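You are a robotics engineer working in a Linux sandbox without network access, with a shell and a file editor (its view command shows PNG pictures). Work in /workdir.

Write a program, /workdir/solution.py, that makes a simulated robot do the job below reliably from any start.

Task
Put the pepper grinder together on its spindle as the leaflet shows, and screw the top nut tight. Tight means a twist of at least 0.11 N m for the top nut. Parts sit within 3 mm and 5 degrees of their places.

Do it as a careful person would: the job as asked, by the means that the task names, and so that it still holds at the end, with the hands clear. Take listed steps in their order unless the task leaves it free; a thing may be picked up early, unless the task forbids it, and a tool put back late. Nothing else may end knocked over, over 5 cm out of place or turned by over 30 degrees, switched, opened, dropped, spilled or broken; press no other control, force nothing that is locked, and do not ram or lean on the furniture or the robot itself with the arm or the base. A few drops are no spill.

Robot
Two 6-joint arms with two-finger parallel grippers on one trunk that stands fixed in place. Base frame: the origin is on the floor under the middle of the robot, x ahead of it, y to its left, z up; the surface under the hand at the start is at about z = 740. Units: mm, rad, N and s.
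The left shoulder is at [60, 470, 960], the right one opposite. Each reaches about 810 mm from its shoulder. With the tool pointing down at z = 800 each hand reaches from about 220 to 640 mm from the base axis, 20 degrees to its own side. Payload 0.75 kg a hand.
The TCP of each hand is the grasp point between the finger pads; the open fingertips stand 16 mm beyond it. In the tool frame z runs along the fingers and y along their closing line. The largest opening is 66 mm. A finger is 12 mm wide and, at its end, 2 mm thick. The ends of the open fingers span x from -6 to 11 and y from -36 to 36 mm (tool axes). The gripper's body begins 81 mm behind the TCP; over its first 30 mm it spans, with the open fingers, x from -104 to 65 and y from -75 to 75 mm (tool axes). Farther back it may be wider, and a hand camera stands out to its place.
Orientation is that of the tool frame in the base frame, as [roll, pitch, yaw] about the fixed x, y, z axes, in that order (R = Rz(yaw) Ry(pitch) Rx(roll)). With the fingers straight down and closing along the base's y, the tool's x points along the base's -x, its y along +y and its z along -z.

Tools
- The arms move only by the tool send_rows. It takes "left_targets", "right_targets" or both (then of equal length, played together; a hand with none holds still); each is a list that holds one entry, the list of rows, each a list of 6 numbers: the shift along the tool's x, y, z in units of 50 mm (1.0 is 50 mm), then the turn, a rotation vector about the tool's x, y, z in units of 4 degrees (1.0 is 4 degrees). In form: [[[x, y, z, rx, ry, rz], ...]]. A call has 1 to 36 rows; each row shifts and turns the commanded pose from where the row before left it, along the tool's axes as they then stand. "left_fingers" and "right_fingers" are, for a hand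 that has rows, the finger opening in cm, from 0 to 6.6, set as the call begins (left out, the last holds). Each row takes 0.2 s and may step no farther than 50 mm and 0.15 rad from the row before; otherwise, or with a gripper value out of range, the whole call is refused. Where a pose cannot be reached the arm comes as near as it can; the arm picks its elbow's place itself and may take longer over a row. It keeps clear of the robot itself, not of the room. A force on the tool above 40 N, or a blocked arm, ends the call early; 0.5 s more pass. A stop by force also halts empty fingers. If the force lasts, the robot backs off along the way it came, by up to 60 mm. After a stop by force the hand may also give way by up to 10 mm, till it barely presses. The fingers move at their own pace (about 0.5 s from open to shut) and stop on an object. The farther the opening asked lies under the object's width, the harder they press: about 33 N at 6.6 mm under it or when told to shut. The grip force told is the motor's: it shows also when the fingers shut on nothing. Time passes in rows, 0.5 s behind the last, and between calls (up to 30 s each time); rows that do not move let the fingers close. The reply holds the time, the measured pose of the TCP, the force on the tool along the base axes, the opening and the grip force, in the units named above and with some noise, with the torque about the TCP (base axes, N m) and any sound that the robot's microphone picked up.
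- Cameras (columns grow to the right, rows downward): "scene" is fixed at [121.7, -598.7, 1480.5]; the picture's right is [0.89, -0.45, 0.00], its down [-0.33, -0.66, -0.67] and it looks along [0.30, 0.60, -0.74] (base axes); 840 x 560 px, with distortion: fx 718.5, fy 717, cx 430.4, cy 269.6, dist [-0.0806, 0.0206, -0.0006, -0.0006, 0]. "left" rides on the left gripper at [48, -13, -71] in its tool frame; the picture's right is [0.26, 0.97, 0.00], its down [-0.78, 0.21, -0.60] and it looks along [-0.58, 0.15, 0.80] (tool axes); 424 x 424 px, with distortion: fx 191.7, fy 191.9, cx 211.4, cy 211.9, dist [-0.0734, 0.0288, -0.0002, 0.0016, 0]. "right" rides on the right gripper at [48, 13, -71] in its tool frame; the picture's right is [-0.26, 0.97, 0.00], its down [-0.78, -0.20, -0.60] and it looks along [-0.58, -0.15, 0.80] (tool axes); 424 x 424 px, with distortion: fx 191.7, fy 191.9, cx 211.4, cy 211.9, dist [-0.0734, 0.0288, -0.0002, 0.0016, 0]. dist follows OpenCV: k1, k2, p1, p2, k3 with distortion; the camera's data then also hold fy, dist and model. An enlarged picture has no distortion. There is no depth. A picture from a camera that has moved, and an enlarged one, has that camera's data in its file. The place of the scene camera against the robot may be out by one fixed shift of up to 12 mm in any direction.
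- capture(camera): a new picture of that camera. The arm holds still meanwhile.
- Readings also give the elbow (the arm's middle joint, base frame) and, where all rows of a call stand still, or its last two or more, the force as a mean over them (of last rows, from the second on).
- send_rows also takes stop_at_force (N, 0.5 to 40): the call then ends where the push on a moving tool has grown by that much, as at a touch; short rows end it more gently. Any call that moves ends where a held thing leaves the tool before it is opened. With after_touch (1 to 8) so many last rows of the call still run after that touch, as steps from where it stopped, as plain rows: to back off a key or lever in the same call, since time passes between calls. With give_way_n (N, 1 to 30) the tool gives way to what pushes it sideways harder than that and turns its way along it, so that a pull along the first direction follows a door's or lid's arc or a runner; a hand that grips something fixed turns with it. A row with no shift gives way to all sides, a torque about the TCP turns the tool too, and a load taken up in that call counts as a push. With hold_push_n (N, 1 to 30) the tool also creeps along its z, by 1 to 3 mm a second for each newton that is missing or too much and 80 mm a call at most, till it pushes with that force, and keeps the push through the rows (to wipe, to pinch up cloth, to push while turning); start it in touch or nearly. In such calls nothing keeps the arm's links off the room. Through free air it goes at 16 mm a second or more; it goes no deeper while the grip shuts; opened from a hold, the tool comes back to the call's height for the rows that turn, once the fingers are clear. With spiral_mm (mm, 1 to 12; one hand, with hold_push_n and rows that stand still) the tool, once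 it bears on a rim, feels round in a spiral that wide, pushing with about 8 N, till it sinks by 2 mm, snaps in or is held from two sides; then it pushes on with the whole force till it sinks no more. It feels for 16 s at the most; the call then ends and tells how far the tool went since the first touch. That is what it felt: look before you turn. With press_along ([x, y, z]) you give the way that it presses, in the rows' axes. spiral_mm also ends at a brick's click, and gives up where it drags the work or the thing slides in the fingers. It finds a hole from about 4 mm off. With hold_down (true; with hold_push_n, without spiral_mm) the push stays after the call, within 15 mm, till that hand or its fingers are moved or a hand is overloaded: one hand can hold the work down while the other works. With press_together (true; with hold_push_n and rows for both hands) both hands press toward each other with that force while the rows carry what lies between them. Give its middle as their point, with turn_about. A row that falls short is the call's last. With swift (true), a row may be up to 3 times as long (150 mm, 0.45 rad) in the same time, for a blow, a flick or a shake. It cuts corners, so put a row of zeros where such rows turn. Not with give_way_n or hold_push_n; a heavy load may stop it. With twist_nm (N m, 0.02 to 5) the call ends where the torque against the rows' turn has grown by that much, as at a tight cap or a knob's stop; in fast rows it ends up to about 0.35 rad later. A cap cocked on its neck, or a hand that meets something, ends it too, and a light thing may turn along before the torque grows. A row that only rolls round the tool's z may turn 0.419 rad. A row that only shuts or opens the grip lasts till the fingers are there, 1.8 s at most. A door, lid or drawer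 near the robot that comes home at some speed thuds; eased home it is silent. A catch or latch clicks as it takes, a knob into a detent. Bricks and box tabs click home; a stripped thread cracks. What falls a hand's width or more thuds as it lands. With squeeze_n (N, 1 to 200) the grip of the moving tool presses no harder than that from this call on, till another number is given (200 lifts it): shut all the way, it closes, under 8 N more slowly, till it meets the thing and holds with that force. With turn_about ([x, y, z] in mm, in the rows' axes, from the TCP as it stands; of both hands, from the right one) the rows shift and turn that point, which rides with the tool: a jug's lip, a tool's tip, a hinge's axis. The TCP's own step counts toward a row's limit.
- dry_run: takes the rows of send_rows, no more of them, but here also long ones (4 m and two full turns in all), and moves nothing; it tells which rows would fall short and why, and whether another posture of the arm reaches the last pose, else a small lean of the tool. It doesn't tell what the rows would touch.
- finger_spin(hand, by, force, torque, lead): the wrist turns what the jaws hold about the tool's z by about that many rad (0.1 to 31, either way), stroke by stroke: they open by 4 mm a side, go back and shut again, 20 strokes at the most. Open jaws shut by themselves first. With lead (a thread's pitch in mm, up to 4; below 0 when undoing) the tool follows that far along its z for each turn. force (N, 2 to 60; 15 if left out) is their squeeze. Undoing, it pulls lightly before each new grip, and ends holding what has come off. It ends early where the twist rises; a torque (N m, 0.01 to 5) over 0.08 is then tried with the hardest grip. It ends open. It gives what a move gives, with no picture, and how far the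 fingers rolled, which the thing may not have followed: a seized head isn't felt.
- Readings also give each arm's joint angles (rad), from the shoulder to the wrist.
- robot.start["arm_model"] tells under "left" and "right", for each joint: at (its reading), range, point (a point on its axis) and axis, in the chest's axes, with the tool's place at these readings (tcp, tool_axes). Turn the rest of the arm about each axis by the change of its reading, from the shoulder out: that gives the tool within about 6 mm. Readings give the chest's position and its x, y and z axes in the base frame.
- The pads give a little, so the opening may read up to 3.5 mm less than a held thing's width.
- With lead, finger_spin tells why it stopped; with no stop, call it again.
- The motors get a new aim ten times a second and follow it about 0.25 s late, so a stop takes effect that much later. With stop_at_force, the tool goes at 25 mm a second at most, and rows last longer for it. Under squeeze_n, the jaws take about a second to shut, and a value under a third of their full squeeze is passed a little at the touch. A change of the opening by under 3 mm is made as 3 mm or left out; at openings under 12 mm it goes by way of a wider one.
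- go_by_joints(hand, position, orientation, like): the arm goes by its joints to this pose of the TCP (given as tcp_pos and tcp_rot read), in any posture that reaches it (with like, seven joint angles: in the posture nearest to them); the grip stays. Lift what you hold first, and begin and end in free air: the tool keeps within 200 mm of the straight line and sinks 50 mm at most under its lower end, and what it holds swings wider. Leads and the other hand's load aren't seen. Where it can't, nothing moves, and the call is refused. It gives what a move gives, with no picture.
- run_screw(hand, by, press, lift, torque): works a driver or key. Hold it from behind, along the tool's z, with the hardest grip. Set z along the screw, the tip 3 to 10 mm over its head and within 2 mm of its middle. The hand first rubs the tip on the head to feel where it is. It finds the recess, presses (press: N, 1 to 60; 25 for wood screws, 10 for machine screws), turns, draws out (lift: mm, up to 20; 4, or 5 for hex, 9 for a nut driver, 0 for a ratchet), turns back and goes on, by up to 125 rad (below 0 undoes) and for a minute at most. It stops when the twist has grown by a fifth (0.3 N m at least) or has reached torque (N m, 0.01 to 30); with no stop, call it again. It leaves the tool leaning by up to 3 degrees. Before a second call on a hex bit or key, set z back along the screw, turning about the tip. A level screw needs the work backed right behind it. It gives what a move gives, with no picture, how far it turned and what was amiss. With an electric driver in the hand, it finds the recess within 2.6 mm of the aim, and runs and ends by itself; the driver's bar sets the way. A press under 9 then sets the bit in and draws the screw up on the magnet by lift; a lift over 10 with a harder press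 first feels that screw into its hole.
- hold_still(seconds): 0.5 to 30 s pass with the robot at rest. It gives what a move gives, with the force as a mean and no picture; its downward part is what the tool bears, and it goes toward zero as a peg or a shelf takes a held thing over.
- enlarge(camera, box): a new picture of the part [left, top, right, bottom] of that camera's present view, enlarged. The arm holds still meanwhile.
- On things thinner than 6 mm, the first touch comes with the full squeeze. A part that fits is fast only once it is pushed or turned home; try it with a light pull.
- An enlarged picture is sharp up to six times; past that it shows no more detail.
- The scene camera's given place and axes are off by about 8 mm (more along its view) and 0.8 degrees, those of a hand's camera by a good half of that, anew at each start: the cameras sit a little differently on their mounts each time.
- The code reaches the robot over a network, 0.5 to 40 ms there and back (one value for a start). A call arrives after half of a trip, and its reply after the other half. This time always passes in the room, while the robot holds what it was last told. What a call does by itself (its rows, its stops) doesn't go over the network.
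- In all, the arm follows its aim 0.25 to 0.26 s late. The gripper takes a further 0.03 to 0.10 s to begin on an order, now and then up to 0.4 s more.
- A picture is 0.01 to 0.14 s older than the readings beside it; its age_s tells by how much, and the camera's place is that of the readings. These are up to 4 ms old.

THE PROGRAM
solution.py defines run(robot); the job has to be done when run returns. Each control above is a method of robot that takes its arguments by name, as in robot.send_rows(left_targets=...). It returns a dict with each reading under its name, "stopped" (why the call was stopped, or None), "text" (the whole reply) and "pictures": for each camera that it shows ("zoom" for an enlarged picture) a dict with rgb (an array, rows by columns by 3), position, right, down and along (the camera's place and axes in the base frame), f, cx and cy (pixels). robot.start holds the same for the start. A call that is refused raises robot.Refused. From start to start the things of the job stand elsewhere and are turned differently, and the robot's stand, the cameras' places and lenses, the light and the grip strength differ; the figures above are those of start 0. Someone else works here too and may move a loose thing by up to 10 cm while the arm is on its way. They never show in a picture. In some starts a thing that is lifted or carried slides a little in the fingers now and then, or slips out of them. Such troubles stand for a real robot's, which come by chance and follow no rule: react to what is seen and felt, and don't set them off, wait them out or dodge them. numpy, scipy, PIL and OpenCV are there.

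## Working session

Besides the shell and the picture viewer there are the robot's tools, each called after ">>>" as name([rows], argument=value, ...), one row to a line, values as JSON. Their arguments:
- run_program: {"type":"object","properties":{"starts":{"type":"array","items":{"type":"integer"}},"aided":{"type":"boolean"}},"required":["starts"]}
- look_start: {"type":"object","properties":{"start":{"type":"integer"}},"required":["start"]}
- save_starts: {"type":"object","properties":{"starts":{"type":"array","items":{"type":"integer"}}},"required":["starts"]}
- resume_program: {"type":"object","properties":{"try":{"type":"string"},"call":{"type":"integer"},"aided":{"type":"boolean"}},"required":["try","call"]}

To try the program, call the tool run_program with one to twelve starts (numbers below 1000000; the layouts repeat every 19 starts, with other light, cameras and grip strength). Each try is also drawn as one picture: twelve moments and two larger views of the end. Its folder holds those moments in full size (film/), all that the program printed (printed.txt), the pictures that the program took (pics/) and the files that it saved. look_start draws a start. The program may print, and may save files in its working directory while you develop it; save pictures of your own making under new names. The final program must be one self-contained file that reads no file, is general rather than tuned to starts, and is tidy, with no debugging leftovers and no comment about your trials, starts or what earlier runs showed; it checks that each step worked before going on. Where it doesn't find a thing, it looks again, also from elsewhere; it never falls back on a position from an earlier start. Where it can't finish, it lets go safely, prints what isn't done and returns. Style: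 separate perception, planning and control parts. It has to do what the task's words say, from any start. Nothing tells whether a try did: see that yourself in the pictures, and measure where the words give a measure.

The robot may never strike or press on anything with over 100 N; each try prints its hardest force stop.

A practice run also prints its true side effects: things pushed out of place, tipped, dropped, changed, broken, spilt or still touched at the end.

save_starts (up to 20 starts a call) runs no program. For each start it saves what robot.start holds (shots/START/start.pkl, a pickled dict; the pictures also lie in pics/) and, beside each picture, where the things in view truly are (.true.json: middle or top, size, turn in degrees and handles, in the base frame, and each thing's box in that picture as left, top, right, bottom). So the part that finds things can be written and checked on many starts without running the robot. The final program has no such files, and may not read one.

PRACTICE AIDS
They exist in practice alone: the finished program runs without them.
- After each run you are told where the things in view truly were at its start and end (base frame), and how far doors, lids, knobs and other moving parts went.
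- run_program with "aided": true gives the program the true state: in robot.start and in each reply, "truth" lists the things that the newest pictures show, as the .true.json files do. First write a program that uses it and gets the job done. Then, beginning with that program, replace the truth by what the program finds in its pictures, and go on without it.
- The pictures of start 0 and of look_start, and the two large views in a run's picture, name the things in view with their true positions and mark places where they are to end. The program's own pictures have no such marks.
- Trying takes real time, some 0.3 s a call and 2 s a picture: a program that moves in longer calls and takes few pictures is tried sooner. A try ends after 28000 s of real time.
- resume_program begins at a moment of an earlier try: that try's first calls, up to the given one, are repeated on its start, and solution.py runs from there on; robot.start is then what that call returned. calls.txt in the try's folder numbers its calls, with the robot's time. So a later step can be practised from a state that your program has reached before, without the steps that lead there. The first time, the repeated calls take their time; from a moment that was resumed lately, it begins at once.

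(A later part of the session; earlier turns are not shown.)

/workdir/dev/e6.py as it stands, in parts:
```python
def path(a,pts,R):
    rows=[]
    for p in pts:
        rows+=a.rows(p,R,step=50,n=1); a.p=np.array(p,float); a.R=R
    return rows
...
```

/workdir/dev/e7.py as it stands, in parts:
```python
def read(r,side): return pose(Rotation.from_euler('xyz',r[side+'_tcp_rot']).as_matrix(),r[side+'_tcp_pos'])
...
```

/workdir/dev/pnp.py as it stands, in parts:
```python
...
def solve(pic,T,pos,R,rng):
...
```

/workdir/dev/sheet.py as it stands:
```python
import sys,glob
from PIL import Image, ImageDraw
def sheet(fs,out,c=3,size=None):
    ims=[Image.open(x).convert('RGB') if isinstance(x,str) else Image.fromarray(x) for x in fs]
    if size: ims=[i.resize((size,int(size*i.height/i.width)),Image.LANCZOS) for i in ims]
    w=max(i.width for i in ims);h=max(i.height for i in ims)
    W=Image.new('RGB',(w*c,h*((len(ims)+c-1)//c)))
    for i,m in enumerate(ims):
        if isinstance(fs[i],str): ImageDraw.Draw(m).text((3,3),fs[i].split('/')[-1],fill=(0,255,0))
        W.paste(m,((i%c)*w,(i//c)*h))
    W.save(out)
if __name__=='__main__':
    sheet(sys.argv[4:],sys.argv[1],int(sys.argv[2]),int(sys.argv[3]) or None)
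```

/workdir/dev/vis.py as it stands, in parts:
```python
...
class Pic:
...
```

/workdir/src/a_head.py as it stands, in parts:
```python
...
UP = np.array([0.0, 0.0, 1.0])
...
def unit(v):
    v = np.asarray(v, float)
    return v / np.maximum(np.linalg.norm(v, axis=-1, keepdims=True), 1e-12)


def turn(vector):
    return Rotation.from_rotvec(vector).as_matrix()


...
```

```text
right [ 330. -150.  960.] [ 0.   1.  -3.1] [ 1.05 -1.38  1.86 -0.61  0.7   1.09] None
right [ 330. -150. 1040.] [-1.2 -0.4 -7.9] [ 1.05 -1.47  1.67 -0.48  0.93  0.9 ] None
right [ 280. -450. 1050.] [-1.8 -0.5 -2.3] [ 0.09 -1.83  1.85 -0.    1.55  0.09] None

start 6: the program ran to its end; ended at 78 s after 60 calls; force stops 0; side effects: none; picture: runs/010_start6/film.png
truly, at the start (base frame, mm): pepper grinder foot middle [410.0, -124.0, 823.0], turned 58.0 degrees; cone burr middle [481.0, 39.0, 749.0], turned 88.0 degrees; ring burr middle [425.0, -204.0, 748.0], turned 172.0 degrees; spindle bush middle [392.0, 3.0, 752.0], turned 57.0 degrees; pepper grinder barrel middle [428.0, 124.0, 787.0], turned 63.0 degrees; spindle guide middle [313.0, -176.0, 747.0], turned -150.0 degrees; pepper grinder head middle [384.0, 265.0, 756.0], turned -160.0 degrees; brass collar middle [481.0, -112.0, 744.0], turned 150.0 degrees; top nut middle [487.0, -34.0, 750.0], turned 3.0 degrees; leaflet middle [674.0, -65.0, 873.0], turned -90.0 degrees; leaflet middle [666.0, 360.0, 873.0], turned 90.0 degrees
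truly, at the end (base frame, mm): pepper grinder foot middle [410.0, -124.0, 823.0], turned 58.0 degrees; cone burr middle [481.0, 39.0, 749.0], turned 88.0 degrees; ring burr middle [425.0, -204.0, 748.0], turned 172.0 degrees; spindle bush middle [392.0, 3.0, 752.0], turned 57.0 degrees; pepper grinder barrel middle [428.0, 124.0, 787.0], turned 63.0 degrees; spindle guide middle [313.0, -176.0, 747.0], turned -150.0 degrees; pepper grinder head middle [384.0, 265.0, 756.0], turned -160.0 degrees; brass collar middle [481.0, -112.0, 744.0], turned 150.0 degrees; top nut middle [487.0, -34.0, 750.0], turned 3.0 degrees
5 -0.    1.54  0.7 ] None
right [ 280. -450. 1050.] [ 1.1 -0.2 -0.5] [ 0.09 -1.83  1.85 -0.    1.55  0.09] None
left [ 340.  330. 1030.] [-6.   1.6 -0.5] [-0.55 -1.67  1.81  0.15  1.21 -0.59] None
left [ 440.  300. 1030.] [-2.   1.1 -1.2] [-0.38 -1.2   1.26 -0.08  1.48  1.19] None
left [ 440.  300. 1030.] [-1.8  1.  -1.1] [-0.38 -1.2   1.26 -0.08  1.48  1.19] None
left [ 440.  300. 1030.] [-1.5  0.8 -0.4] [-0.38 -1.2   1.26 -0.08  1.48  1.19] None
left [ 440.  300. 1030.] [-1.3  0.8 -0.4] [-0.38 -1.2   1.26 -0.08  1.48  1.19] None
left [ 440.  300. 1030.] [-1.3  0.7 -0.3] [-0.38 -1.2   1.26 -0.08  1.48  1.19] None
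left [ 430.  200. 1030.] [-0.1  2.3  1.5] [-0.63 -1.03  1.   -0.    1.6   1.99] None
left [ 390.    0. 1030.] [0.7 2.8 0.9] [-0.97 -0.82  0.71  0.03  1.33 -0.1 ] None
left [ 380.  100. 1030.] [ 1.8 -1.5 -6. ] [-1.   -1.16  1.27  0.39  1.14 -0.93] None
left [ 320.   90. 1030.] [-0.8  0.8  0.3] [-0.97 -1.02  0.99  0.    1.6  -0.97] None
left [ 340.   80. 1030.] [-2.8  0.7  1.1] [-0.95 -0.94  0.86  0.    1.65 -2.17] None
left [330. 150. 960.] [-0.7 -2.  -2.3] [-1.05 -1.38  1.86  0.61  0.7  -1.09] None
left [ 330.  150. 1040.] [-2.6  1.8 -6.7] [-1.05 -1.47  1.67  0.48  0.93 -0.9 ] None
left [ 280.  450. 1050.] [ 0.  -1.8 -0.3] [-0.09 -1.83  1.85  0.    1.55 -0.09] None
right [ 340. -330. 1030.] [-2.8 -2.  -1.5] [ 0.55 -1.67  1.81 -0.15  1.21  0.59] None
right [ 440. -300. 1030.] [-2.1 -0.7 -0.1] [ 0.38 -1.2   1.26  0.08  1.48 -1.19] None
right [ 440. -300. 1030.] [-2.1 -0.6  0.2] [ 0.38 -1.2   1.26  0.08  1.48 -1.19] None
right [ 440. -300. 1030.] [-1.7 -1.2  0.3] [ 0.38 -1.2   1.26  0.08  1.48 -1.19] None
right [ 440. -300. 1030.] [-2.  -0.3  0.3] [ 0.38 -1.2   1.26  0.08  1.48 -1.19] None
right [ 440. -300. 1030.] [-1.7 -0.9  0.3] [ 0.38 -1.2   1.26  0.08  1.48 -1.19] None
right [ 430. -200. 1030.] [ 0.5 -0.8  1. ] [ 0.63 -1.03  1.    0.    1.6  -1.99] None
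right [ 390.   -0. 1030.] [ 1.  -2.   1.6] [ 0.97 -0.82  0.71 -0.03  1.34  0.1 ] None
right [ 380. -100. 1030.] [ 2.3  0.9 -5.9] [ 1.   -1.16  1.27 -0.39  1.14  0.93] None
right [ 320.  -90. 1030.] [-1.9  0.2  0.7] [ 0.97 -1.02  0.99 -0.    1.6   0.97] None
right [ 340.  -80. 1030.] [-1.5 -0.2  1.4] [ 0.95 -0.94  0.86 -0.    1.65  2.17] None
right [ 330. -150.  960.] [-0.1  1.3 -3.4] [ 1.05 -1.38  1.86 -0.61  0.7   1.09] None
right [ 330. -150. 1040.] [ 0.4 -1.8 -7.5] [ 1.05 -1.47  1.67 -0.48  0.93  0.9 ] None
right [ 280. -450. 1050.] [-1.  -0.8 -2.2] [ 0.09 -1.83  1.85 -0.    1.55  0.09] None

start 7: the program ran to its end; ended at 78 s after 60 calls; force stops 0; side effects: none; picture: runs/010_start7/film.png
truly, at the start (base frame, mm): pepper grinder foot middle [414.0, -36.0, 823.0], turned 120.0 degrees; cone burr middle [489.0, 190.0, 749.0], turned 134.0 degrees; ring burr middle [316.0, 152.0, 748.0], turned 153.0 degrees; spindle bush middle [342.0, -88.0, 752.0], turned -90.0 degrees; pepper grinder barrel middle [390.0, 106.0, 787.0], turned 91.0 degrees; spindle guide middle [380.0, -157.0, 747.0], turned -102.0 degrees; pepper grinder head middle [409.0, 329.0, 756.0], turned -63.0 degrees; brass collar middle [294.0, 227.0, 744.0], turned -113.0 degrees; top nut middle [412.0, 174.0, 750.0], turned 163.0 degrees; leaflet middle [624.0, -15.0, 873.0], turned -90.0 degrees; leaflet middle [616.0, 410.0, 873.0], turned 90.0 degrees
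truly, at the end (base frame, mm): pepper grinder foot middle [414.0, -36.0, 823.0], turned 120.0 degrees; cone burr middle [489.0, 190.0, 749.0], turned 134.0 degrees; ring burr middle [316.0, 152.0, 748.0], turned 153.0 degrees; spindle bush middle [342.0, -88.0, 752.0], turned -90.0 degrees; pepper grinder barrel middle [390.0, 106.0, 787.0], turned 91.0 degrees; spindle guide middle [380.0, -157.0, 747.0], turned -102.0 degrees; pepper grinder head middle [409.0, 329.0, 756.0], turned -63.0 degrees; brass collar middle [294.0, 227.0, 744.0], turned -113.0 degrees; top nut middle [412.0, 174.0, 750.0], turned 163.0 degrees; leaflet middle [616.0, 410.0, 873.0], turned 90.0 degrees
3 -0.    1.66  0.95] None
right [ 280. -450. 1050.] [ 1.7 -0.3 -0.4] [ 0.09 -1.83  1.85 -0.    1.55  0.09] None
left [ 340.  330. 1030.] [-3.3  2.3 -1.7] [-0.55 -1.67  1.81  0.14  1.21 -0.59] None
left [ 440.  300. 1030.] [-2.1  0.  -0.2] [-0.38 -1.2   1.26 -0.08  1.48  1.2 ] None
left [ 440.  300. 1030.] [-1.9  0.  -0.3] [-0.38 -1.2   1.26 -0.08  1.48  1.2 ] None
left [ 440.  300. 1030.] [-1.5 -0.3  0. ] [-0.38 -1.2   1.26 -0.08  1.48  1.2 ] None
left [ 440.  300. 1030.] [-1.5 -0.3  0. ] [-0.38 -1.2   1.26 -0.08  1.48  1.2 ] None
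left [ 440.  300. 1030.] [-1.4 -0.3  0. ] [-0.38 -1.2   1.26 -0.08  1.48  1.2 ] None
left [ 430.  200. 1030.] [-0.2  1.6  0.3] [-0.63 -1.03  1.   -0.    1.6   1.99] None
left [ 390.    0. 1030.] [0.  1.4 0.2] [-0.97 -0.82  0.71  0.03  1.33 -0.1 ] None
left [ 380.  100. 1030.] [ 2.  -2.6 -6.8] [-1.   -1.16  1.27  0.39  1.14 -0.93] None
left [ 320.   90. 1030.] [-0.6 -0.1  0.1] [-0.97 -1.02  0.99  0.    1.6  -0.97] None
left [ 340.   80. 1030.] [-1.4 -0.1  0.2] [-0.95 -0.94  0.86  0.    1.65 -2.17] None
left [330. 150. 960.] [ 0.1 -1.8 -3.5] [-1.05 -1.38  1.86  0.61  0.7  -1.09] None
left [ 330.  150. 1040.] [-1.   0.1 -9.2] [-1.05 -1.47  1.68  0.48  0.93 -0.9 ] None
left [ 280.  450. 1050.] [-0.4 -0.6 -1.3] [-0.09 -1.83  1.85  0.    1.55 -0.09] None
right [ 340. -330. 1030.] [-4.1 -3.4 -1.7] [ 0.55 -1.67  1.81 -0.15  1.21  0.59] None
right [ 440. -300. 1030.] [-2.6 -1.3  0. ] [ 0.38 -1.2   1.26  0.08  1.48 -1.19] None
right [ 440. -300. 1030.] [-2.3 -1.2  0.2] [ 0.38 -1.2   1.26  0.08  1.48 -1.19] None
right [ 440. -300. 1030.] [-2.  -1.3  0.5] [ 0.38 -1.2   1.26  0.08  1.48 -1.19] None
right [ 440. -300. 1030.] [-1.8 -1.3  0.6] [ 0.38 -1.2   1.26  0.08  1.48 -1.19] None
right [ 440. -300. 1030.] [-1.7 -1.4  0.6] [ 0.38 -1.2   1.26  0.08  1.48 -1.19] None
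right [ 430. -200. 1030.] [-2.1 -2.9  1.4] [ 0.63 -1.03  1.    0.    1.6  -1.99] None
right [ 390.   -0. 1030.] [-0.3 -3.   1.8] [ 0.97 -0.82  0.71 -0.03  1.34  0.1 ] None
right [ 380. -100. 1030.] [ 0.9  0.5 -5.3] [ 1.   -1.16  1.27 -0.39  1.14  0.93] None
right [ 320.  -90. 1030.] [-2.2 -1.3  2.5] [ 0.97 -1.02  0.99 -0.    1.6   0.97] None
right [ 340.  -80. 1030.] [-2.8 -0.5  2.3] [ 0.95 -0.94  0.86 -0.    1.65  2.17] None
right [ 330. -150.  960.] [-1.   1.7 -2.1] [ 1.05 -1.38  1.85 -0.61  0.7   1.09] None
right [ 330. -150. 1040.] [-1.9 -0.5 -7. ] [ 1.05 -1.47  1.67 -0.48  0.93  0.9 ] None
right [ 280. -450. 1050.] [-2.4  0.6 -2.4] [ 0.09 -1.83  1.85 -0.    1.55  0.09] None

start 8: the program ran to its end; ended at 79 s after 60 calls; force stops 0; side effects: none; picture: runs/010_start8/film.png
truly, at the start (base frame, mm): pepper grinder foot middle [479.0, -49.0, 823.0], turned -157.0 degrees; cone burr middle [585.0, 183.0, 749.0], turned -98.0 degrees; ring burr middle [395.0, -37.0, 748.0], turned -1.0 degrees; spindle bush middle [360.0, 209.0, 752.0], turned 137.0 degrees; pepper grinder barrel middle [490.0, 92.0, 787.0], turned -8.0 degrees; spindle guide middle [581.0, 28.0, 747.0], turned -109.0 degrees; pepper grinder head middle [490.0, 226.0, 756.0], turned 40.0 degrees; brass collar middle [486.0, -237.0, 744.0], turned 26.0 degrees; top nut middle [454.0, -126.0, 750.0], turned -88.0 degrees; leaflet middle [716.0, 360.0, 873.0], turned 90.0 degrees; leaflet middle [724.0, -65.0, 873.0], turned -90.0 degrees
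truly, at the end (base frame, mm): pepper grinder foot middle [479.0, -49.0, 823.0], turned -157.0 degrees; cone burr middle [585.0, 183.0, 749.0], turned -98.0 degrees; ring burr middle [395.0, -37.0, 748.0], turned -1.0 degrees; spindle bush middle [360.0, 209.0, 752.0], turned 137.0 degrees; pepper grinder barrel middle [490.0, 92.0, 787.0], turned -8.0 degrees; spindle guide middle [581.0, 28.0, 747.0], turned -109.0 degrees; pepper grinder head middle [490.0, 226.0, 756.0], turned 40.0 degrees; brass collar middle [486.0, -237.0, 744.0], turned 26.0 degrees; top nut middle [454.0, -126.0, 750.0], turned -88.0 degrees
1 -0.    1.52  1.05] None
right [ 280. -450. 1050.] [ 1.   0.5 -3.4] [ 0.09 -1.83  1.85 -0.    1.55  0.09] None
left [ 340.  330. 1030.] [-4.3  0.9  0.2] [-0.55 -1.67  1.81  0.15  1.21 -0.59] None
left [ 440.  300. 1030.] [-2.4 -0.4  0.6] [-0.38 -1.2   1.26 -0.08  1.48  1.19] None
left [ 440.  300. 1030.] [-2.2 -0.4  0.8] [-0.38 -1.2   1.26 -0.08  1.48  1.19] None
left [ 440.  300. 1030.] [-1.8  0.   1.1] [-0.38 -1.2   1.26 -0.08  1.48  1.19] None
left [ 440.  300. 1030.] [-1.6 -0.1  1. ] [-0.38 -1.2   1.26 -0.08  1.48  1.19] None
left [ 440.  300. 1030.] [-1.4 -0.1  1.1] [-0.38 -1.2   1.26 -0.08  1.48  1.19] None
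left [ 430.  200. 1030.] [-0.5  1.6  1.7] [-0.63 -1.03  1.   -0.    1.6   1.99] None
left [ 390.    0. 1030.] [0.5 1.1 1.1] [-0.97 -0.82  0.71  0.03  1.34 -0.1 ] None
left [ 380.  100. 1030.] [ 1.5 -3.  -7.3] [-1.   -1.16  1.27  0.39  1.14 -0.93] None
left [ 320.   90. 1030.] [-1.4  1.3  2. ] [-0.97 -1.02  0.99  0.    1.6  -0.97] None
left [ 340.   80. 1030.] [-2.2  0.   2.6] [-0.95 -0.94  0.86  0.    1.65 -2.17] None
left [330. 150. 960.] [-1.1 -1.6 -3.5] [-1.05 -1.38  1.86  0.61  0.7  -1.09] None
left [ 330.  150. 1040.] [-1.3 -0.6 -7.5] [-1.05 -1.47  1.67  0.48  0.93 -0.9 ] None
left [ 280.  450. 1050.] [-1.4  0.1 -2.6] [-0.09 -1.83  1.85  0.    1.55 -0.09] None
right [ 340. -330. 1030.] [-4.  -2.2 -4.4] [ 0.55 -1.67  1.81 -0.15  1.21  0.59] None
right [ 440. -300. 1030.] [-2.2 -0.8 -0.7] [ 0.38 -1.2   1.26  0.08  1.48 -1.19] None
right [ 440. -300. 1030.] [-2.1 -0.7 -0.6] [ 0.38 -1.2   1.26  0.08  1.48 -1.19] None
right [ 440. -300. 1030.] [-1.7 -0.6 -0.9] [ 0.38 -1.2   1.26  0.08  1.48 -1.19] None
right [ 440. -300. 1030.] [-1.6 -0.3 -0.7] [ 0.38 -1.2   1.26  0.08  1.48 -1.19] None
right [ 440. -300. 1030.] [-1.6 -0.1 -0.7] [ 0.38 -1.2   1.26  0.08  1.48 -1.19] None
right [ 430. -200. 1030.] [ 0.5 -2.2  0.1] [ 0.63 -1.03  1.    0.    1.6  -1.99] None
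right [ 390.   -0. 1030.] [ 0.1 -1.7  0.8] [ 0.97 -0.82  0.71 -0.03  1.34  0.1 ] None
right [ 380. -100. 1030.] [ 0.5  2.7 -6.9] [ 1.   -1.16  1.27 -0.39  1.14  0.93] None
right [ 320.  -90. 1030.] [-1.7  0.7  1.7] [ 0.97 -1.02  0.99 -0.    1.6   0.97] None
right [ 340.  -80. 1030.] [-1.2 -0.5  0.4] [ 0.95 -0.94  0.86 -0.    1.65  2.17] None
right [ 330. -150.  960.] [-1.1  1.1 -4. ] [ 1.05 -1.38  1.86 -0.61  0.7   1.09] None
right [ 330. -150. 1040.] [-2.6  0.3 -8.7] [ 1.05 -1.47  1.67 -0.48  0.93  0.9 ] None
right [ 280. -450. 1050.] [ 0.9 -1.  -4. ] [ 0.09 -1.83  1.85 -0.    1.55  0.09] None

start 9: the program ran to its end; ended at 78 s after 60 calls; force stops 0; side effects: none; picture: runs/010_start9/film.png
truly, at the start (base frame, mm): pepper grinder foot middle [511.0, -172.0, 823.0], turned -173.0 degrees; cone burr middle [530.0, -29.0, 749.0], turned 23.0 degrees; ring burr middle [405.0, 94.0, 748.0], turned 121.0 degrees; spindle bush middle [417.0, 28.0, 752.0], turned -90.0 degrees; pepper grinder barrel middle [490.0, 49.0, 787.0], turned -141.0 degrees; spindle guide middle [390.0, -242.0, 747.0], turned 31.0 degrees; pepper grinder head middle [549.0, 176.0, 756.0], turned -153.0 degrees; brass collar middle [490.0, -255.0, 744.0], turned -111.0 degrees; top nut middle [450.0, -75.0, 750.0], turned 41.0 degrees; leaflet middle [724.0, -165.0, 873.0], turned -90.0 degrees
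truly, at the end (base frame, mm): pepper grinder foot middle [511.0, -172.0, 823.0], turned -173.0 degrees; cone burr middle [530.0, -29.0, 749.0], turned 23.0 degrees; ring burr middle [405.0, 94.0, 748.0], turned 121.0 degrees; spindle bush middle [417.0, 28.0, 752.0], turned -90.0 degrees; pepper grinder barrel middle [490.0, 49.0, 787.0], turned -141.0 degrees; spindle guide middle [390.0, -242.0, 747.0], turned 31.0 degrees; pepper grinder head middle [549.0, 176.0, 756.0], turned -153.0 degrees; brass collar middle [490.0, -255.0, 744.0], turned -111.0 degrees; top nut middle [450.0, -75.0, 750.0], turned 41.0 degrees
0.    1.53  0.69] None
right [ 280. -450. 1050.] [ 2.3  0.8 -0.3] [ 0.09 -1.83  1.85 -0.    1.55  0.09] None
left [ 340.  330. 1030.] [-4.1  2.4 -1.9] [-0.55 -1.67  1.8   0.15  1.21 -0.59] None
left [ 440.  300. 1030.] [-2.7  0.2  0.5] [-0.38 -1.2   1.26 -0.08  1.48  1.19] None
left [ 440.  300. 1030.] [-2.5  0.1  0.6] [-0.38 -1.2   1.26 -0.08  1.48  1.19] None
left [ 440.  300. 1030.] [-2.1  0.9  0.2] [-0.38 -1.2   1.26 -0.08  1.48  1.19] None
left [ 440.  300. 1030.] [-1.8  1.   0.4] [-0.38 -1.2   1.26 -0.08  1.48  1.19] None
left [ 440.  300. 1030.] [-1.7  0.8  0.5] [-0.38 -1.2   1.26 -0.08  1.48  1.19] None
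left [ 430.  200. 1030.] [-0.5  1.2  0.8] [-0.63 -1.03  1.   -0.    1.6   1.99] None
left [ 390.    0. 1030.] [-0.6  0.7  0.9] [-0.97 -0.82  0.71  0.03  1.34 -0.1 ] None
left [ 380.  100. 1030.] [ 0.1 -3.3 -6.5] [-1.   -1.16  1.27  0.39  1.14 -0.93] None
left [ 320.   90. 1030.] [-2.2  0.4  1.7] [-0.97 -1.02  0.99  0.    1.6  -0.97] None
left [ 340.   80. 1030.] [-1.5  0.3  1.7] [-0.95 -0.94  0.86  0.    1.65 -2.17] None
left [330. 150. 960.] [ 0.  -1.9 -2. ] [-1.05 -1.38  1.85  0.61  0.7  -1.09] None
left [ 330.  150. 1040.] [-1.8  0.8 -8.4] [-1.05 -1.47  1.67  0.48  0.93 -0.9 ] None
left [ 280.  450. 1050.] [-1.4 -0.4 -2. ] [-0.09 -1.83  1.85  0.    1.55 -0.09] None
right [ 340. -330. 1030.] [-3.8 -2.9 -1.2] [ 0.55 -1.67  1.81 -0.14  1.21  0.59] None
right [ 440. -300. 1030.] [-2.3 -0.9 -0.1] [ 0.38 -1.2   1.26  0.08  1.48 -1.19] None
right [ 440. -300. 1030.] [-2.1 -0.8  0. ] [ 0.38 -1.2   1.26  0.08  1.48 -1.19] None
right [ 440. -300. 1030.] [-1.9 -0.7  0.3] [ 0.38 -1.2   1.26  0.08  1.48 -1.19] None
right [ 440. -300. 1030.] [-1.8 -0.7  0.3] [ 0.38 -1.2   1.26  0.08  1.48 -1.19] None
right [ 440. -300. 1030.] [-1.6 -0.8  0.1] [ 0.38 -1.2   1.26  0.08  1.48 -1.19] None
right [ 430. -200. 1030.] [-0.6 -1.3  0.8] [ 0.63 -1.03  1.    0.    1.6  -1.99] None
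right [ 390.   -0. 1030.] [-1.2 -3.4 -0.1] [ 0.97 -0.82  0.71 -0.03  1.34  0.1 ] None
right [ 380. -100. 1030.] [ 1.2  2.1 -6.1] [ 1.   -1.16  1.27 -0.39  1.14  0.93] None
right [ 320.  -90. 1030.] [-0.9 -0.6  1.1] [ 0.97 -1.02  0.99 -0.    1.6   0.97] None
right [ 340.  -80. 1030.] [-1.9  0.5  1.1] [ 0.95 -0.94  0.86 -0.    1.65  2.17] None
right [ 330. -150.  960.] [-0.6  1.5 -3.6] [ 1.05 -1.38  1.86 -0.61  0.7   1.09] None
right [ 330. -150. 1040.] [-1.7 -0.2 -8.9] [ 1.05 -1.47  1.67 -0.48  0.93  0.9 ] None
right [ 280. -450. 1050.] [-1.8  0.1 -2.5] [ 0.09 -1.83  1.85 -0.    1.55  0.09] None
```

```bash
cd /workdir; cat > dev/lib.py <<'EOF'
import pickle,sys,glob,os,time
sys.path.insert(0,'/workdir/dev')
from sheet import sheet
def load_src(g,*names):
    for f in sorted(glob.glob('/workdir/src/*.py')):
        if not names or os.path.basename(f)[0] in names: exec(compile(open(f).read(),f,'exec'),g)
import numpy as np, cv2
np.set_printoptions(precision=2,suppress=True,linewidth=200)
NAMES={'pepper grinder foot':'foot','cone burr':'cone','ring burr':'ring','spindle bush':'bush','pepper grinder barrel':'barrel','spindle guide':'guide','pepper grinder head':'head','brass collar':'collar','top nut':'nut'}
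def load(run):
    D=pickle.load(open(f'/workdir/runs/{run}/log.pkl','rb')); last=D['start']; pics=[]
    for i,l in enumerate(D['log']):
        if 'time_s' in l['r']: last=l['r']
        for c,p in l['r']['pictures'].items():
            p=dict(p); p['rgb']=cv2.imdecode(p['rgb'],cv2.IMREAD_UNCHANGED)
            pics.append(dict(i=i,side=l['kw'].get('camera'),zoom=c=='zoom',p=p,tag=l['tag'],r=last,truth={NAMES[t['name']]:t for t in l['r'].get('truth',[]) or [] if t['name'] in NAMES}))
    return D,pics
EOF
python3 - <<'EOF'
from dev.lib import *
D,P=load('010_start8')
sheet([p['p']['rgb'] for p in P if p['tag']=='survey'],'view/a.png',4)
ims=[]
for n in NAMES:
    row=[]
    for s in range(10):
        D,P=load(f'010_start{s}'); z=[p['p']['rgb'] for p in P if p['tag']=='zoom '+n]; row.append(z[s%len(z)] if z else np.zeros((424,424,3),np.uint8))
    ims+=row
sheet(ims,'view/b.png',10,190)
EOF
```

```text
(no output)
```

View /workdir/view/a.png

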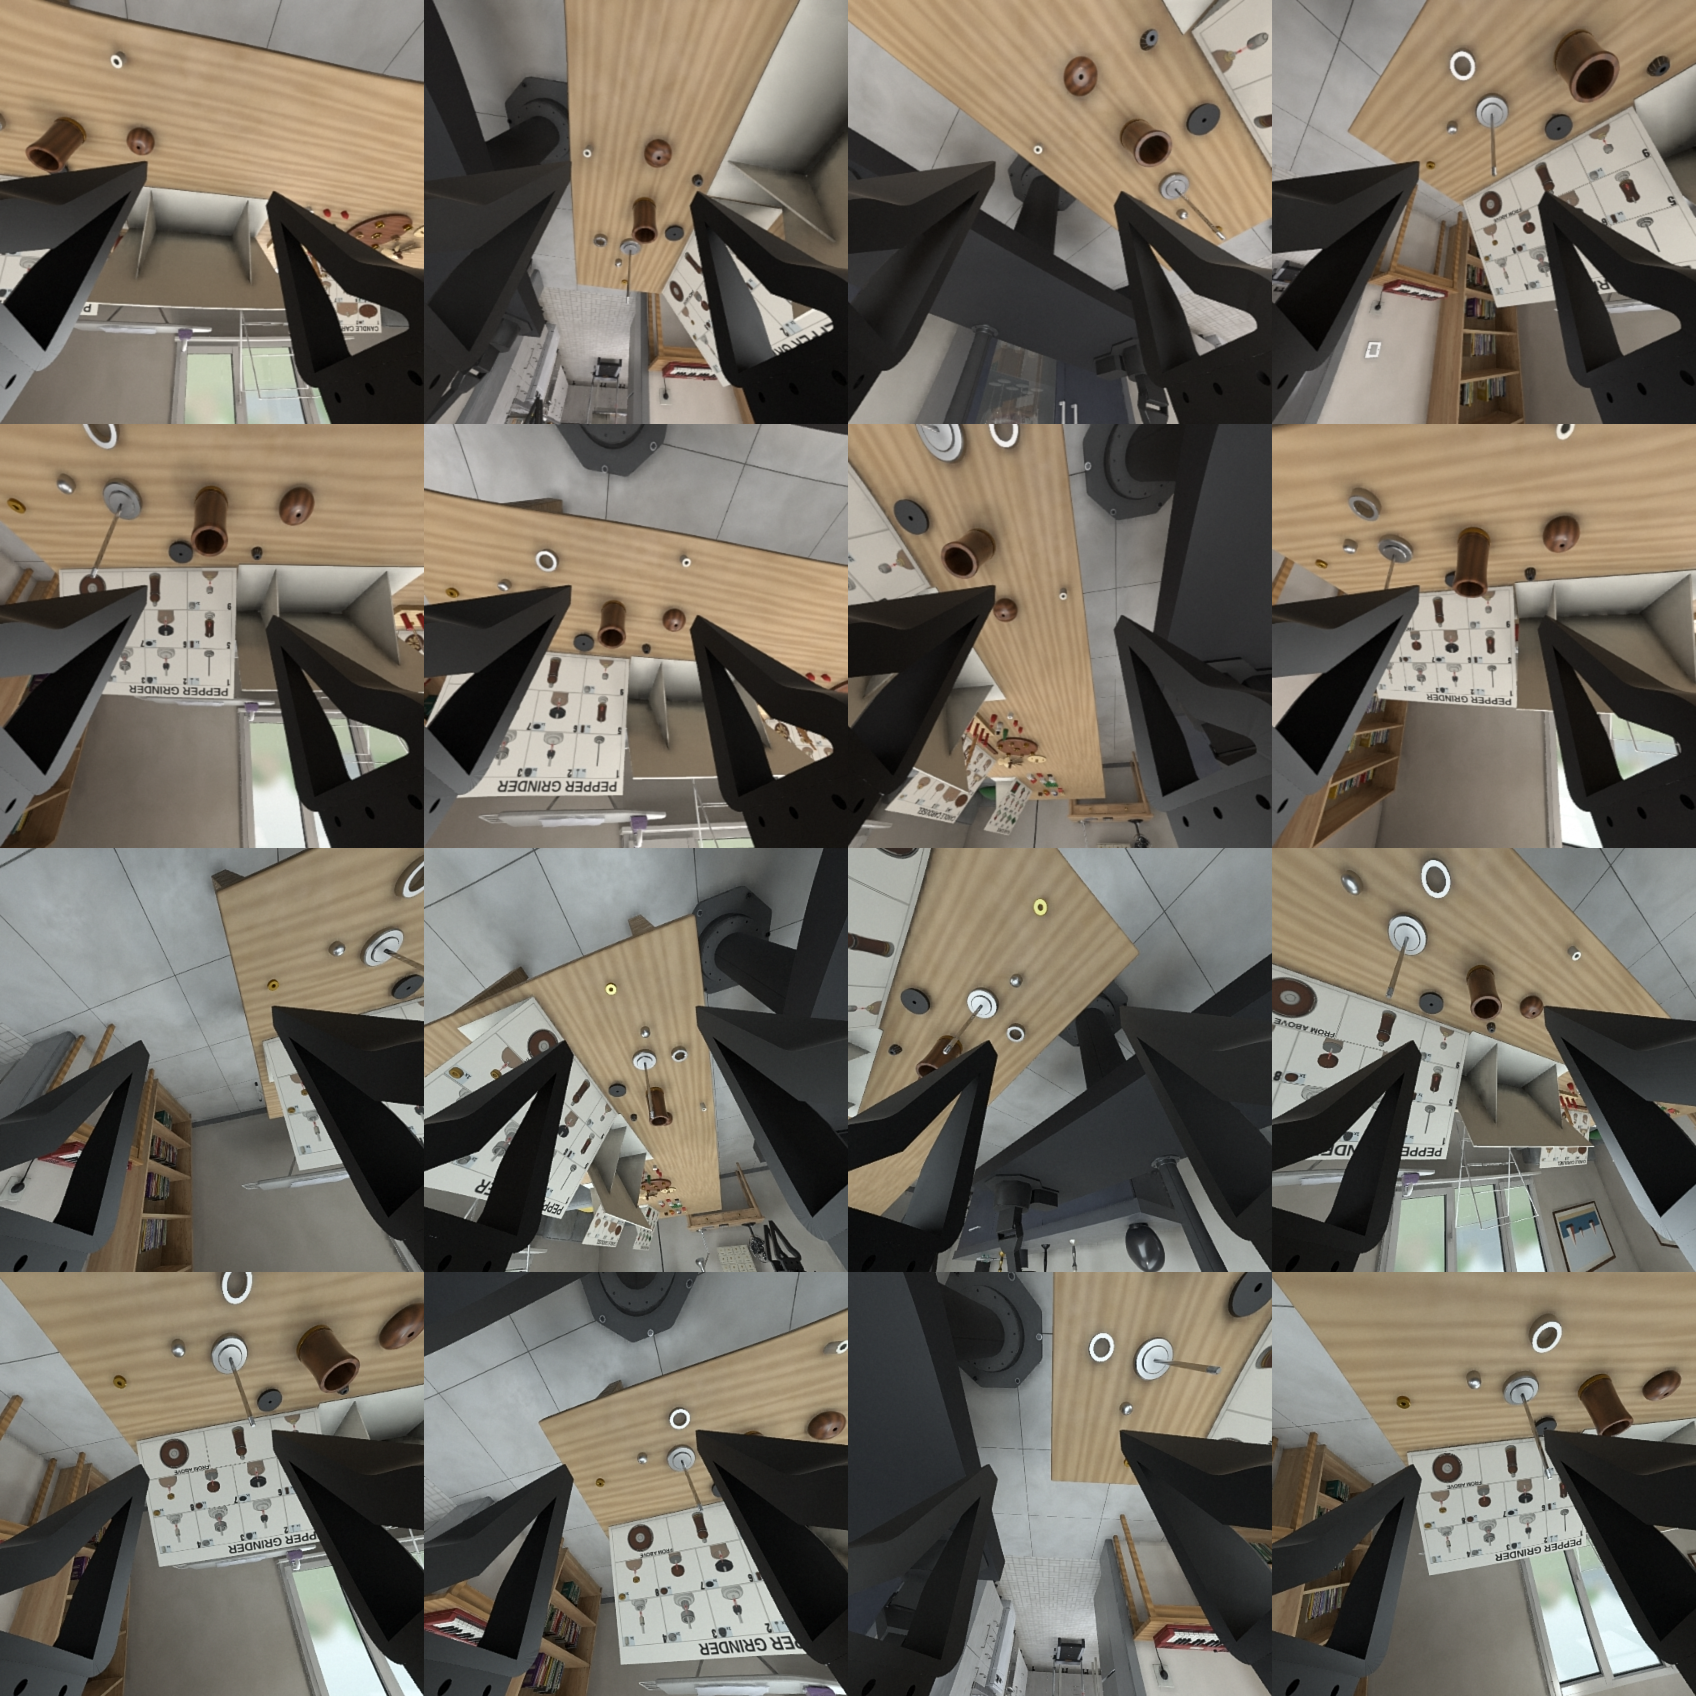

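View /workdir/view/b.png

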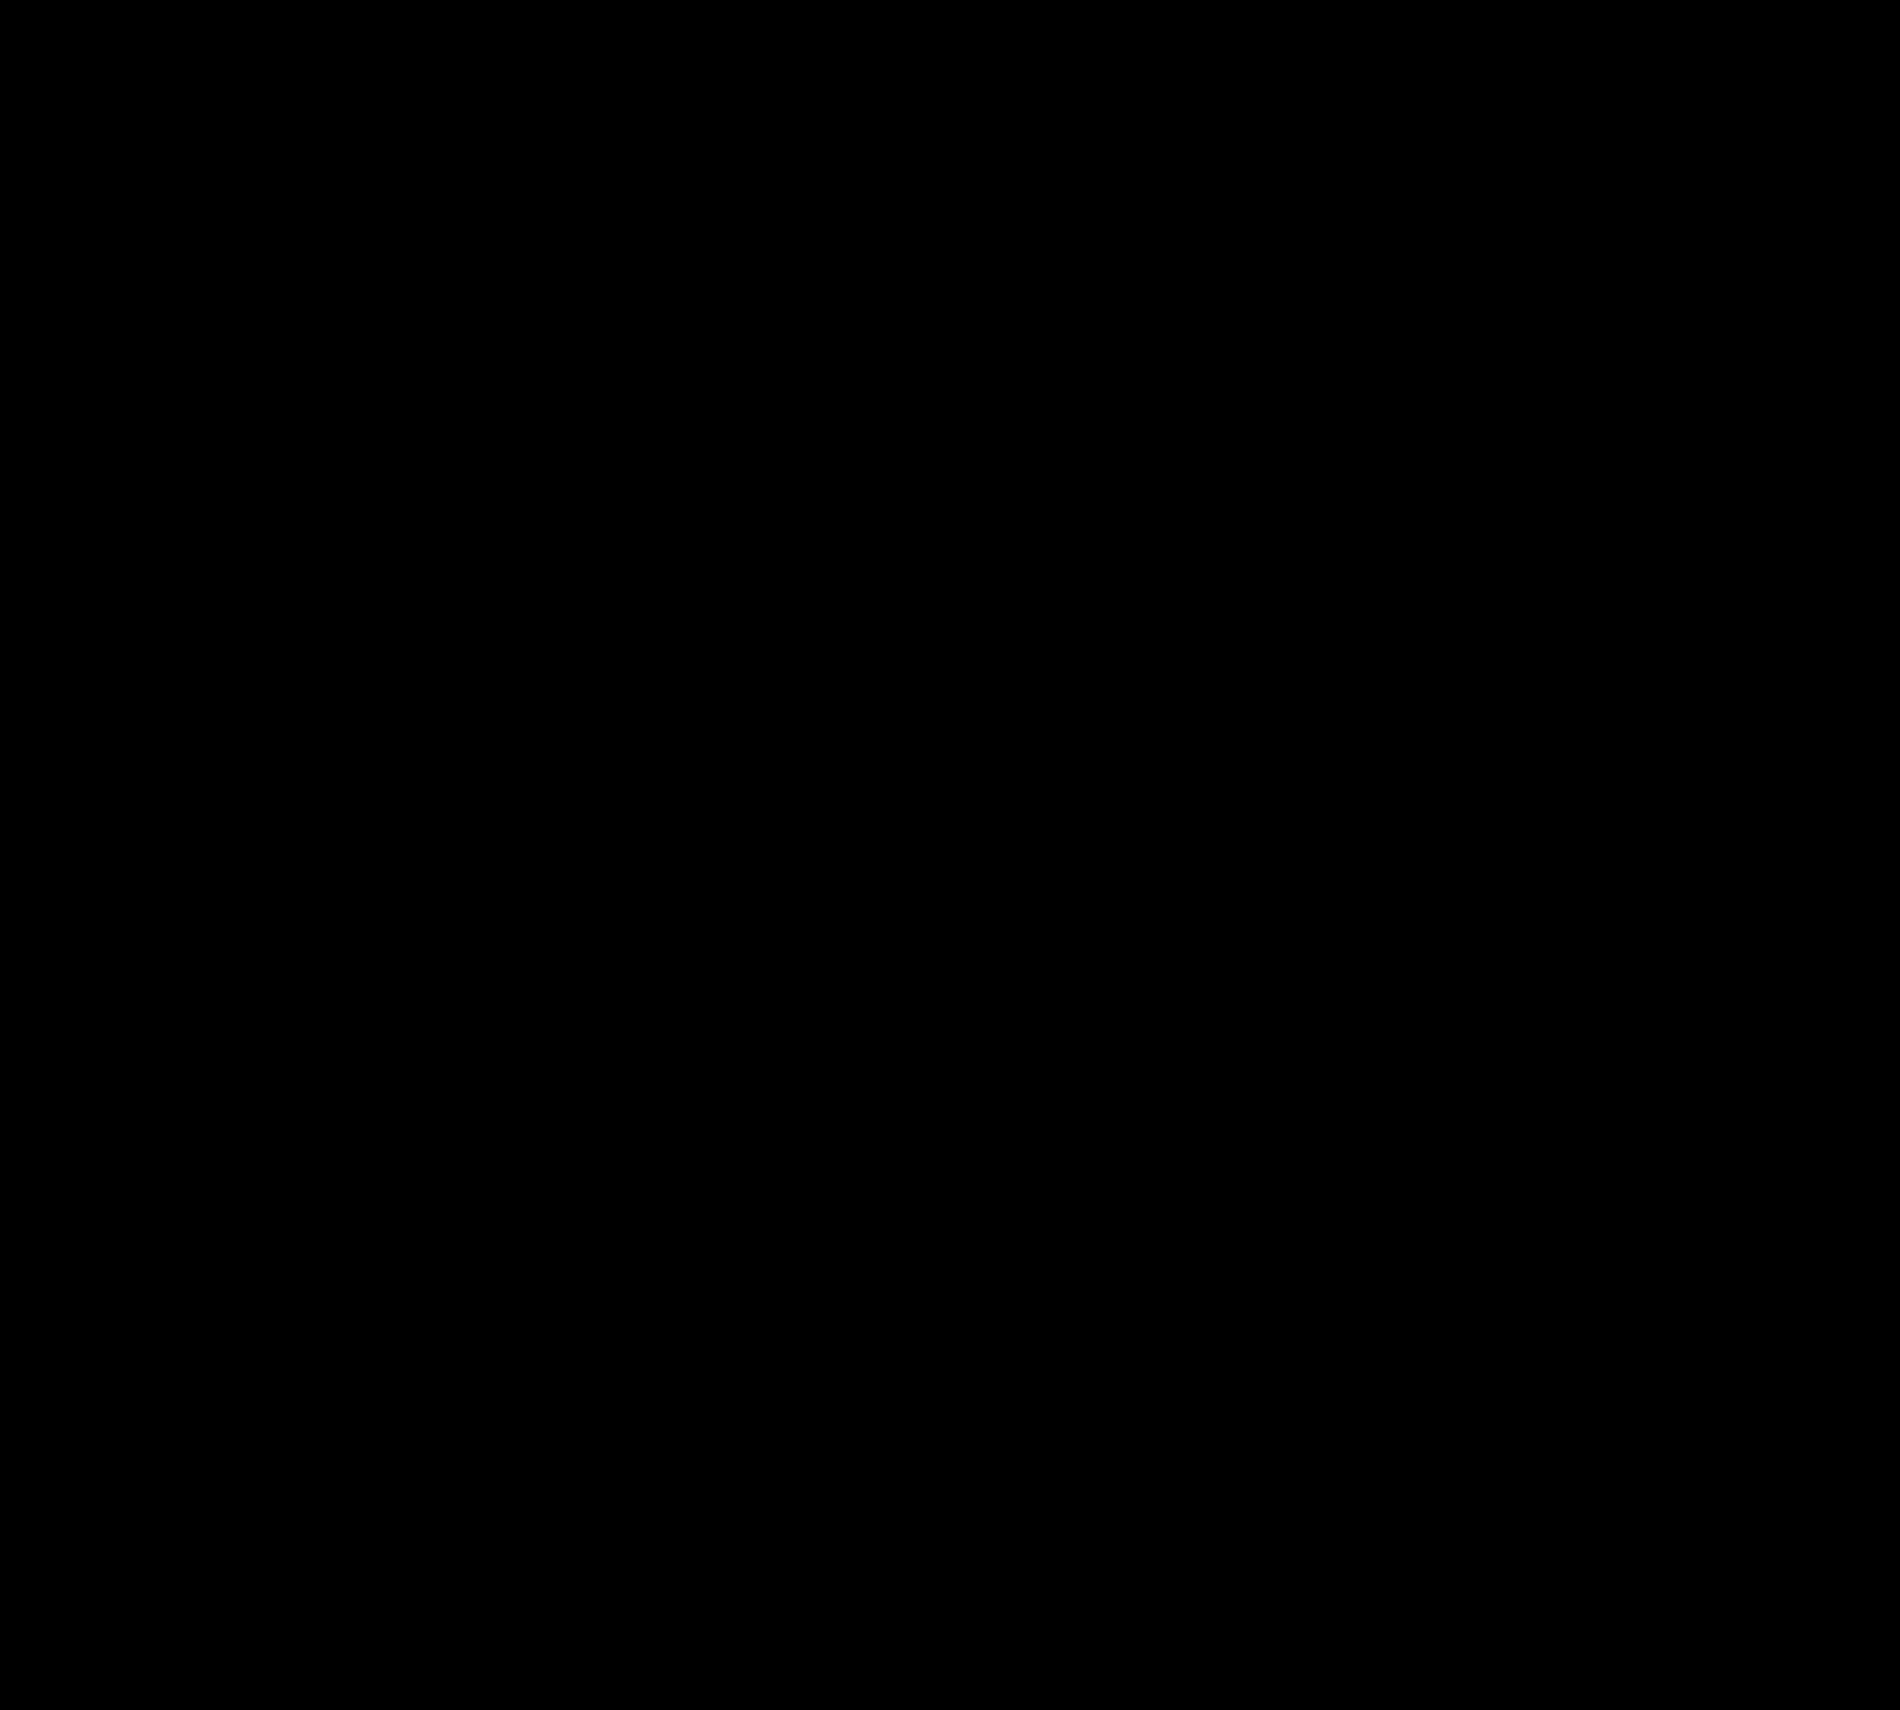

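```bash
cd /workdir; cat > src/b_parts.py <<'EOF'

# ======================================================================================
# The parts
# ======================================================================================

class Solid:
    """A turned shape. Its profile lists (radius, height, how well the edge shows) from the
    bottom up the outside, over the top and down the bore."""

    CELLS_PER_MM = 10

    def __init__(self, profile):
        self.r, self.z, self.crease = np.array(profile, float).T
        steps = np.diff([self.r, self.z]).T
        self.normals, self.lengths = unit(steps[:, ::-1] * [1, -1]), np.linalg.norm(steps, axis=1)
        self.radius, self.height = self.r.max(), self.z.max()
        corners = np.round(np.c_[self.r, self.z] * self.CELLS_PER_MM).astype(np.int32)
        section = cv2.fillPoly(np.zeros(corners.max(0)[::-1] + 3, np.uint8), [corners], 1)
        self.section = cv2.erode(section, np.ones((5, 5), np.uint8)).astype(bool)
        self.section[0] = False

    def hides(self, points, eye):
        """Which points the solid hides from the eye, both in its own frame."""
        rays = unit(eye - points)
        span = np.hypot(self.height, 2 * self.radius)
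        nearest = (([0, 0, self.height / 2] - points) * rays).sum(1)
        first = np.maximum(nearest - span / 2, 0.6)
        last = np.maximum(np.minimum(nearest + span / 2, np.linalg.norm(eye - points, axis=1)), first)
        depths = first[:, None] + (last - first)[:, None] * np.linspace(0, 1, 60) ** 1.3
        probes = (points[:, None] + rays[:, None] * depths[..., None]) * self.CELLS_PER_MM
        rows = np.clip(np.round(probes[..., 2]), 0, self.section.shape[0] - 1).astype(int)
        columns = np.minimum(np.round(np.hypot(probes[..., 0], probes[..., 1])), self.section.shape[1] - 1)
        return self.section[rows, columns.astype(int)].any(1)

    def edges(self, eye, gap):
        """Points about gap apart on the edges that the eye sees, with their tangents and weights."""
        out, heading = np.hypot(eye[0], eye[1]), np.arctan2(eye[1], eye[0])
        rows = []
        for i in np.flatnonzero(self.r[1:-1] > 0.5) + 1:
            r, z = self.r[i], self.z[i]
            count = int(np.clip(2 * np.pi * r / gap, 10, 120))
            angle = (np.arange(count) + 0.5) * 2 * np.pi / count
            below, above = self.normals[i - 1:i + 1] @ [out * np.cos(angle) - r, np.full(count, eye[2] - z)] > 0
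            weight = np.where(below & above, self.crease[i], below ^ above)
            cos, sin = np.cos(angle), np.sin(angle)
            rows.append(np.c_[r * cos, r * sin, np.full(count, z), -sin, cos, np.zeros(count), weight])
        for i in np.flatnonzero(self.normals[:, 0] > 0.05):
            across, along = self.normals[i]
            cos = (self.r[i] - along * (eye[2] - self.z[i]) / across) / max(out, 1e-6)
            count = int(min(round(self.lengths[i] * out / np.hypot(out, eye[2] - self.z[i]) / gap), 40))
            if abs(cos) < 1 and count:
                share = (np.arange(count) + 0.5) / count
                r, z = (v[i] + share * (v[i + 1] - v[i]) for v in (self.r, self.z))
                for sin in np.sqrt(1 - cos * cos) * np.array([1, -1]):
                    rows.append(np.c_[r * cos, r * sin, z, np.tile([-along * cos, -along * sin, across, 1], (count, 1))])
        rows = np.vstack(rows)
        rows = rows[rows[:, 6] > 0]
        rows = rows[~self.hides(rows[:, :3], np.array([out, 0, eye[2]]))]
        spin = turn(heading * UP).T
        return rows[:, :3] @ spin, rows[:, 3:6] @ spin, rows[:, 6]

    def shell(self, top=np.inf, count=20):
        """Points round the outside, up to the height top."""
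        keep = self.z <= top
        angle = np.arange(count)[:, None] * 2 * np.pi / count
        r, z = self.r[keep], self.z[keep]
        return np.stack([r * np.cos(angle), r * np.sin(angle), z + 0 * angle], -1).reshape(-1, 3)


def washer(outer, inner, height, bevel):
    return [(inner, 0, 0), (outer - bevel, 0, 0.3), (outer, bevel, 0.3), (outer, height - bevel, 0.7),
            (outer - bevel, height, 1), (inner + bevel, height, 0.7), (inner, height - bevel, 1), (inner, 0, 0)]


PROFILES = {
    'foot':[(0,0,0),(28,0,.3),(29,1,.3),(29,12,.7),(27,14,1),(19,14,.7),(19,17.5,.7),(17.5,19,1),(3,19,0),(3,154,0),(3,165,.3),(1.8,167,1),(0,167,0)],
    'cone':[(3.5,0,0),(11,0,1),(11.2,9,0),(7.5,18,.5),(3.5,18,1),(3.5,0,0)],
    'ring':washer(18.3,12,16,.6),
    'bush':washer(7.5,3.5,24,.6),
    'barrel':[(20,0,0),(25.5,0,.3),(27,3,1),(27,10.5,1),(25.2,14.5,0),(26,19,0),(24,45,0),(23.7,60,0),(24.5,78,0),(26,90,0),(26,93,0),(24.3,95,.5),(20,95,1),(20,0,0)],
    'guide':[(3.5,0,0),(17,0,0),(19.5,2.5,0),(19.5,7,0),(24.5,7,1),(24.5,15,.5),(3.5,15,1),(3.5,0,0)],
    'head':[(3.5,0,0),(23,0,0),(25.8,4,0),(26.3,12,0),(25.3,20,0),(19.5,27.5,0),(9,32,0),(3.5,32,1),(3.5,0,0)],
    'collar':washer(10,3.5,8,.6),
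    'nut':[(0,0,0),(9.5,0,.3),(10.3,.8,.3),(10.3,12,0),(8.5,17,0),(4.5,20,0),(0,20,0)]}
SOLIDS = {k: Solid(v) for k, v in PROFILES.items()}

EOF
cat > dev/label.py <<'EOF'
# true camera poses of the survey pictures, from the aided truth
import sys; sys.path.insert(0,'/workdir/dev')
from lib import *
import pnp, vis
for s in sys.argv[1:]:
    D,P=load(s); out={}
    T={NAMES[t['name']]:np.array(t['centre']) for t in D['start']['truth'] if t['name'] in NAMES}
    S=[p for p in P if p['tag']=='survey']
    fm={c:cv2.dilate(cv2.morphologyEx((np.percentile([p['p']['rgb'][...,0] for p in S if p['side']==c],40,axis=0)<70).astype(np.uint8),cv2.MORPH_OPEN,np.ones((3,3))),np.ones((7,7)))>0 for c in('left','right')}
    for p in S:
        T.update({n:np.array(t['centre']) for n,t in p['truth'].items()})
        pic=vis.Pic(p['p']); pic.fm=fm[p['side']]
        try: pos,R,sc,sd=pnp.solve(pic,T,pic.pos,pic.R,8.4)
        except ValueError: continue
        out[p['i']]=dict(pos=pos,R=R,sc=sc,sd=np.degrees(sd[3:]).max(),T=dict(T),fm=pic.fm)
    print(s,' '.join('%.2f/%.2f'%(o['sc'],o['sd']) for o in out.values()))
    pickle.dump(out,open(f'runs/{s}/pnp.pkl','wb'))
EOF
export OMP_NUM_THREADS=1; (python3 dev/label.py 010_start{0,1,2,3,4} & python3 dev/label.py 010_start{5,6,7,8,9}; wait)
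```

```text
010_start0 0.83/0.19 0.80/0.11 0.79/0.17 0.78/0.07 0.76/0.22 0.81/0.08 0.83/0.09 0.78/0.04 0.69/0.06 0.64/0.08 0.67/0.11 0.72/0.07 0.55/0.05 0.71/0.08 0.71/0.07 0.68/0.04
010_start1 0.77/0.09 0.78/0.08 0.82/0.09 0.78/0.11 0.74/0.05 0.69/0.11 0.77/0.15 0.77/0.08 0.70/0.19 0.69/0.07 0.70/0.08 0.73/0.14 0.70/0.09 0.70/0.09 0.69/0.14 0.66/0.08
010_start2 0.60/0.05 0.56/0.13 0.75/0.15 0.75/0.26 0.75/0.19 0.72/0.08 0.70/0.08 0.72/0.05 0.83/0.34 0.73/0.10 0.81/0.35 0.74/0.09 0.80/0.21 0.75/0.14 0.83/0.53 0.79/0.17
010_start3 0.71/0.08 0.77/0.10 0.78/0.13 0.72/0.12 0.76/0.10 0.78/0.09 0.76/0.14 0.75/0.03 0.68/0.09 0.64/0.08 0.65/0.07 0.63/0.06 0.60/0.15 0.59/0.09 0.61/0.22 0.61/0.07
010_start4 0.71/0.08 0.67/0.09 0.74/0.11 0.75/0.10 0.66/0.11 0.70/0.07 0.72/0.11 0.71/0.04 0.69/0.17 0.59/0.11 0.67/0.13 0.65/0.05 0.68/0.07 0.63/0.08 0.52/0.13 0.65/0.06
010_start5 0.68/0.33 0.66/0.11 0.71/0.19 0.77/0.05 0.80/0.05 0.78/0.11 0.79/0.08 0.72/0.06 0.68/0.13 0.63/0.12 0.67/0.08 0.59/0.06 0.60/0.08 0.63/0.12 0.66/0.06 0.62/0.08
010_start6 0.69/0.12 0.66/0.09 0.73/0.10 0.70/0.06 0.70/0.04 0.69/0.06 0.67/0.15 0.66/0.06 0.71/0.07 0.67/0.08 0.72/0.12 0.61/0.16 0.69/0.07 0.68/0.11 0.71/0.20 0.66/0.09
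010_start7 0.76/0.08 0.80/0.08 0.78/0.10 0.80/0.11 0.77/0.05 0.79/0.12 0.81/0.06 0.81/0.06 0.79/0.22 0.74/0.10 0.76/0.18 0.80/0.06 0.78/0.07 0.79/0.09 0.80/0.11 0.74/0.08
010_start8 0.71/0.14 0.68/0.10 0.72/0.06 0.76/0.06 0.73/0.07 0.76/0.13 0.77/0.09 0.69/0.07 0.81/0.15 0.77/0.09 0.83/0.09 0.80/0.07 0.79/0.08 0.78/0.14 0.81/0.08 0.78/0.07
010_start9 0.61/0.13 0.61/0.11 0.61/0.08 0.62/0.08 0.62/0.08 0.62/0.16 0.65/0.13 0.62/0.10 0.76/0.21 0.70/0.08 0.61/0.06 0.70/0.11 0.71/0.08 0.72/0.18 0.75/0.12 0.73/0.07
```

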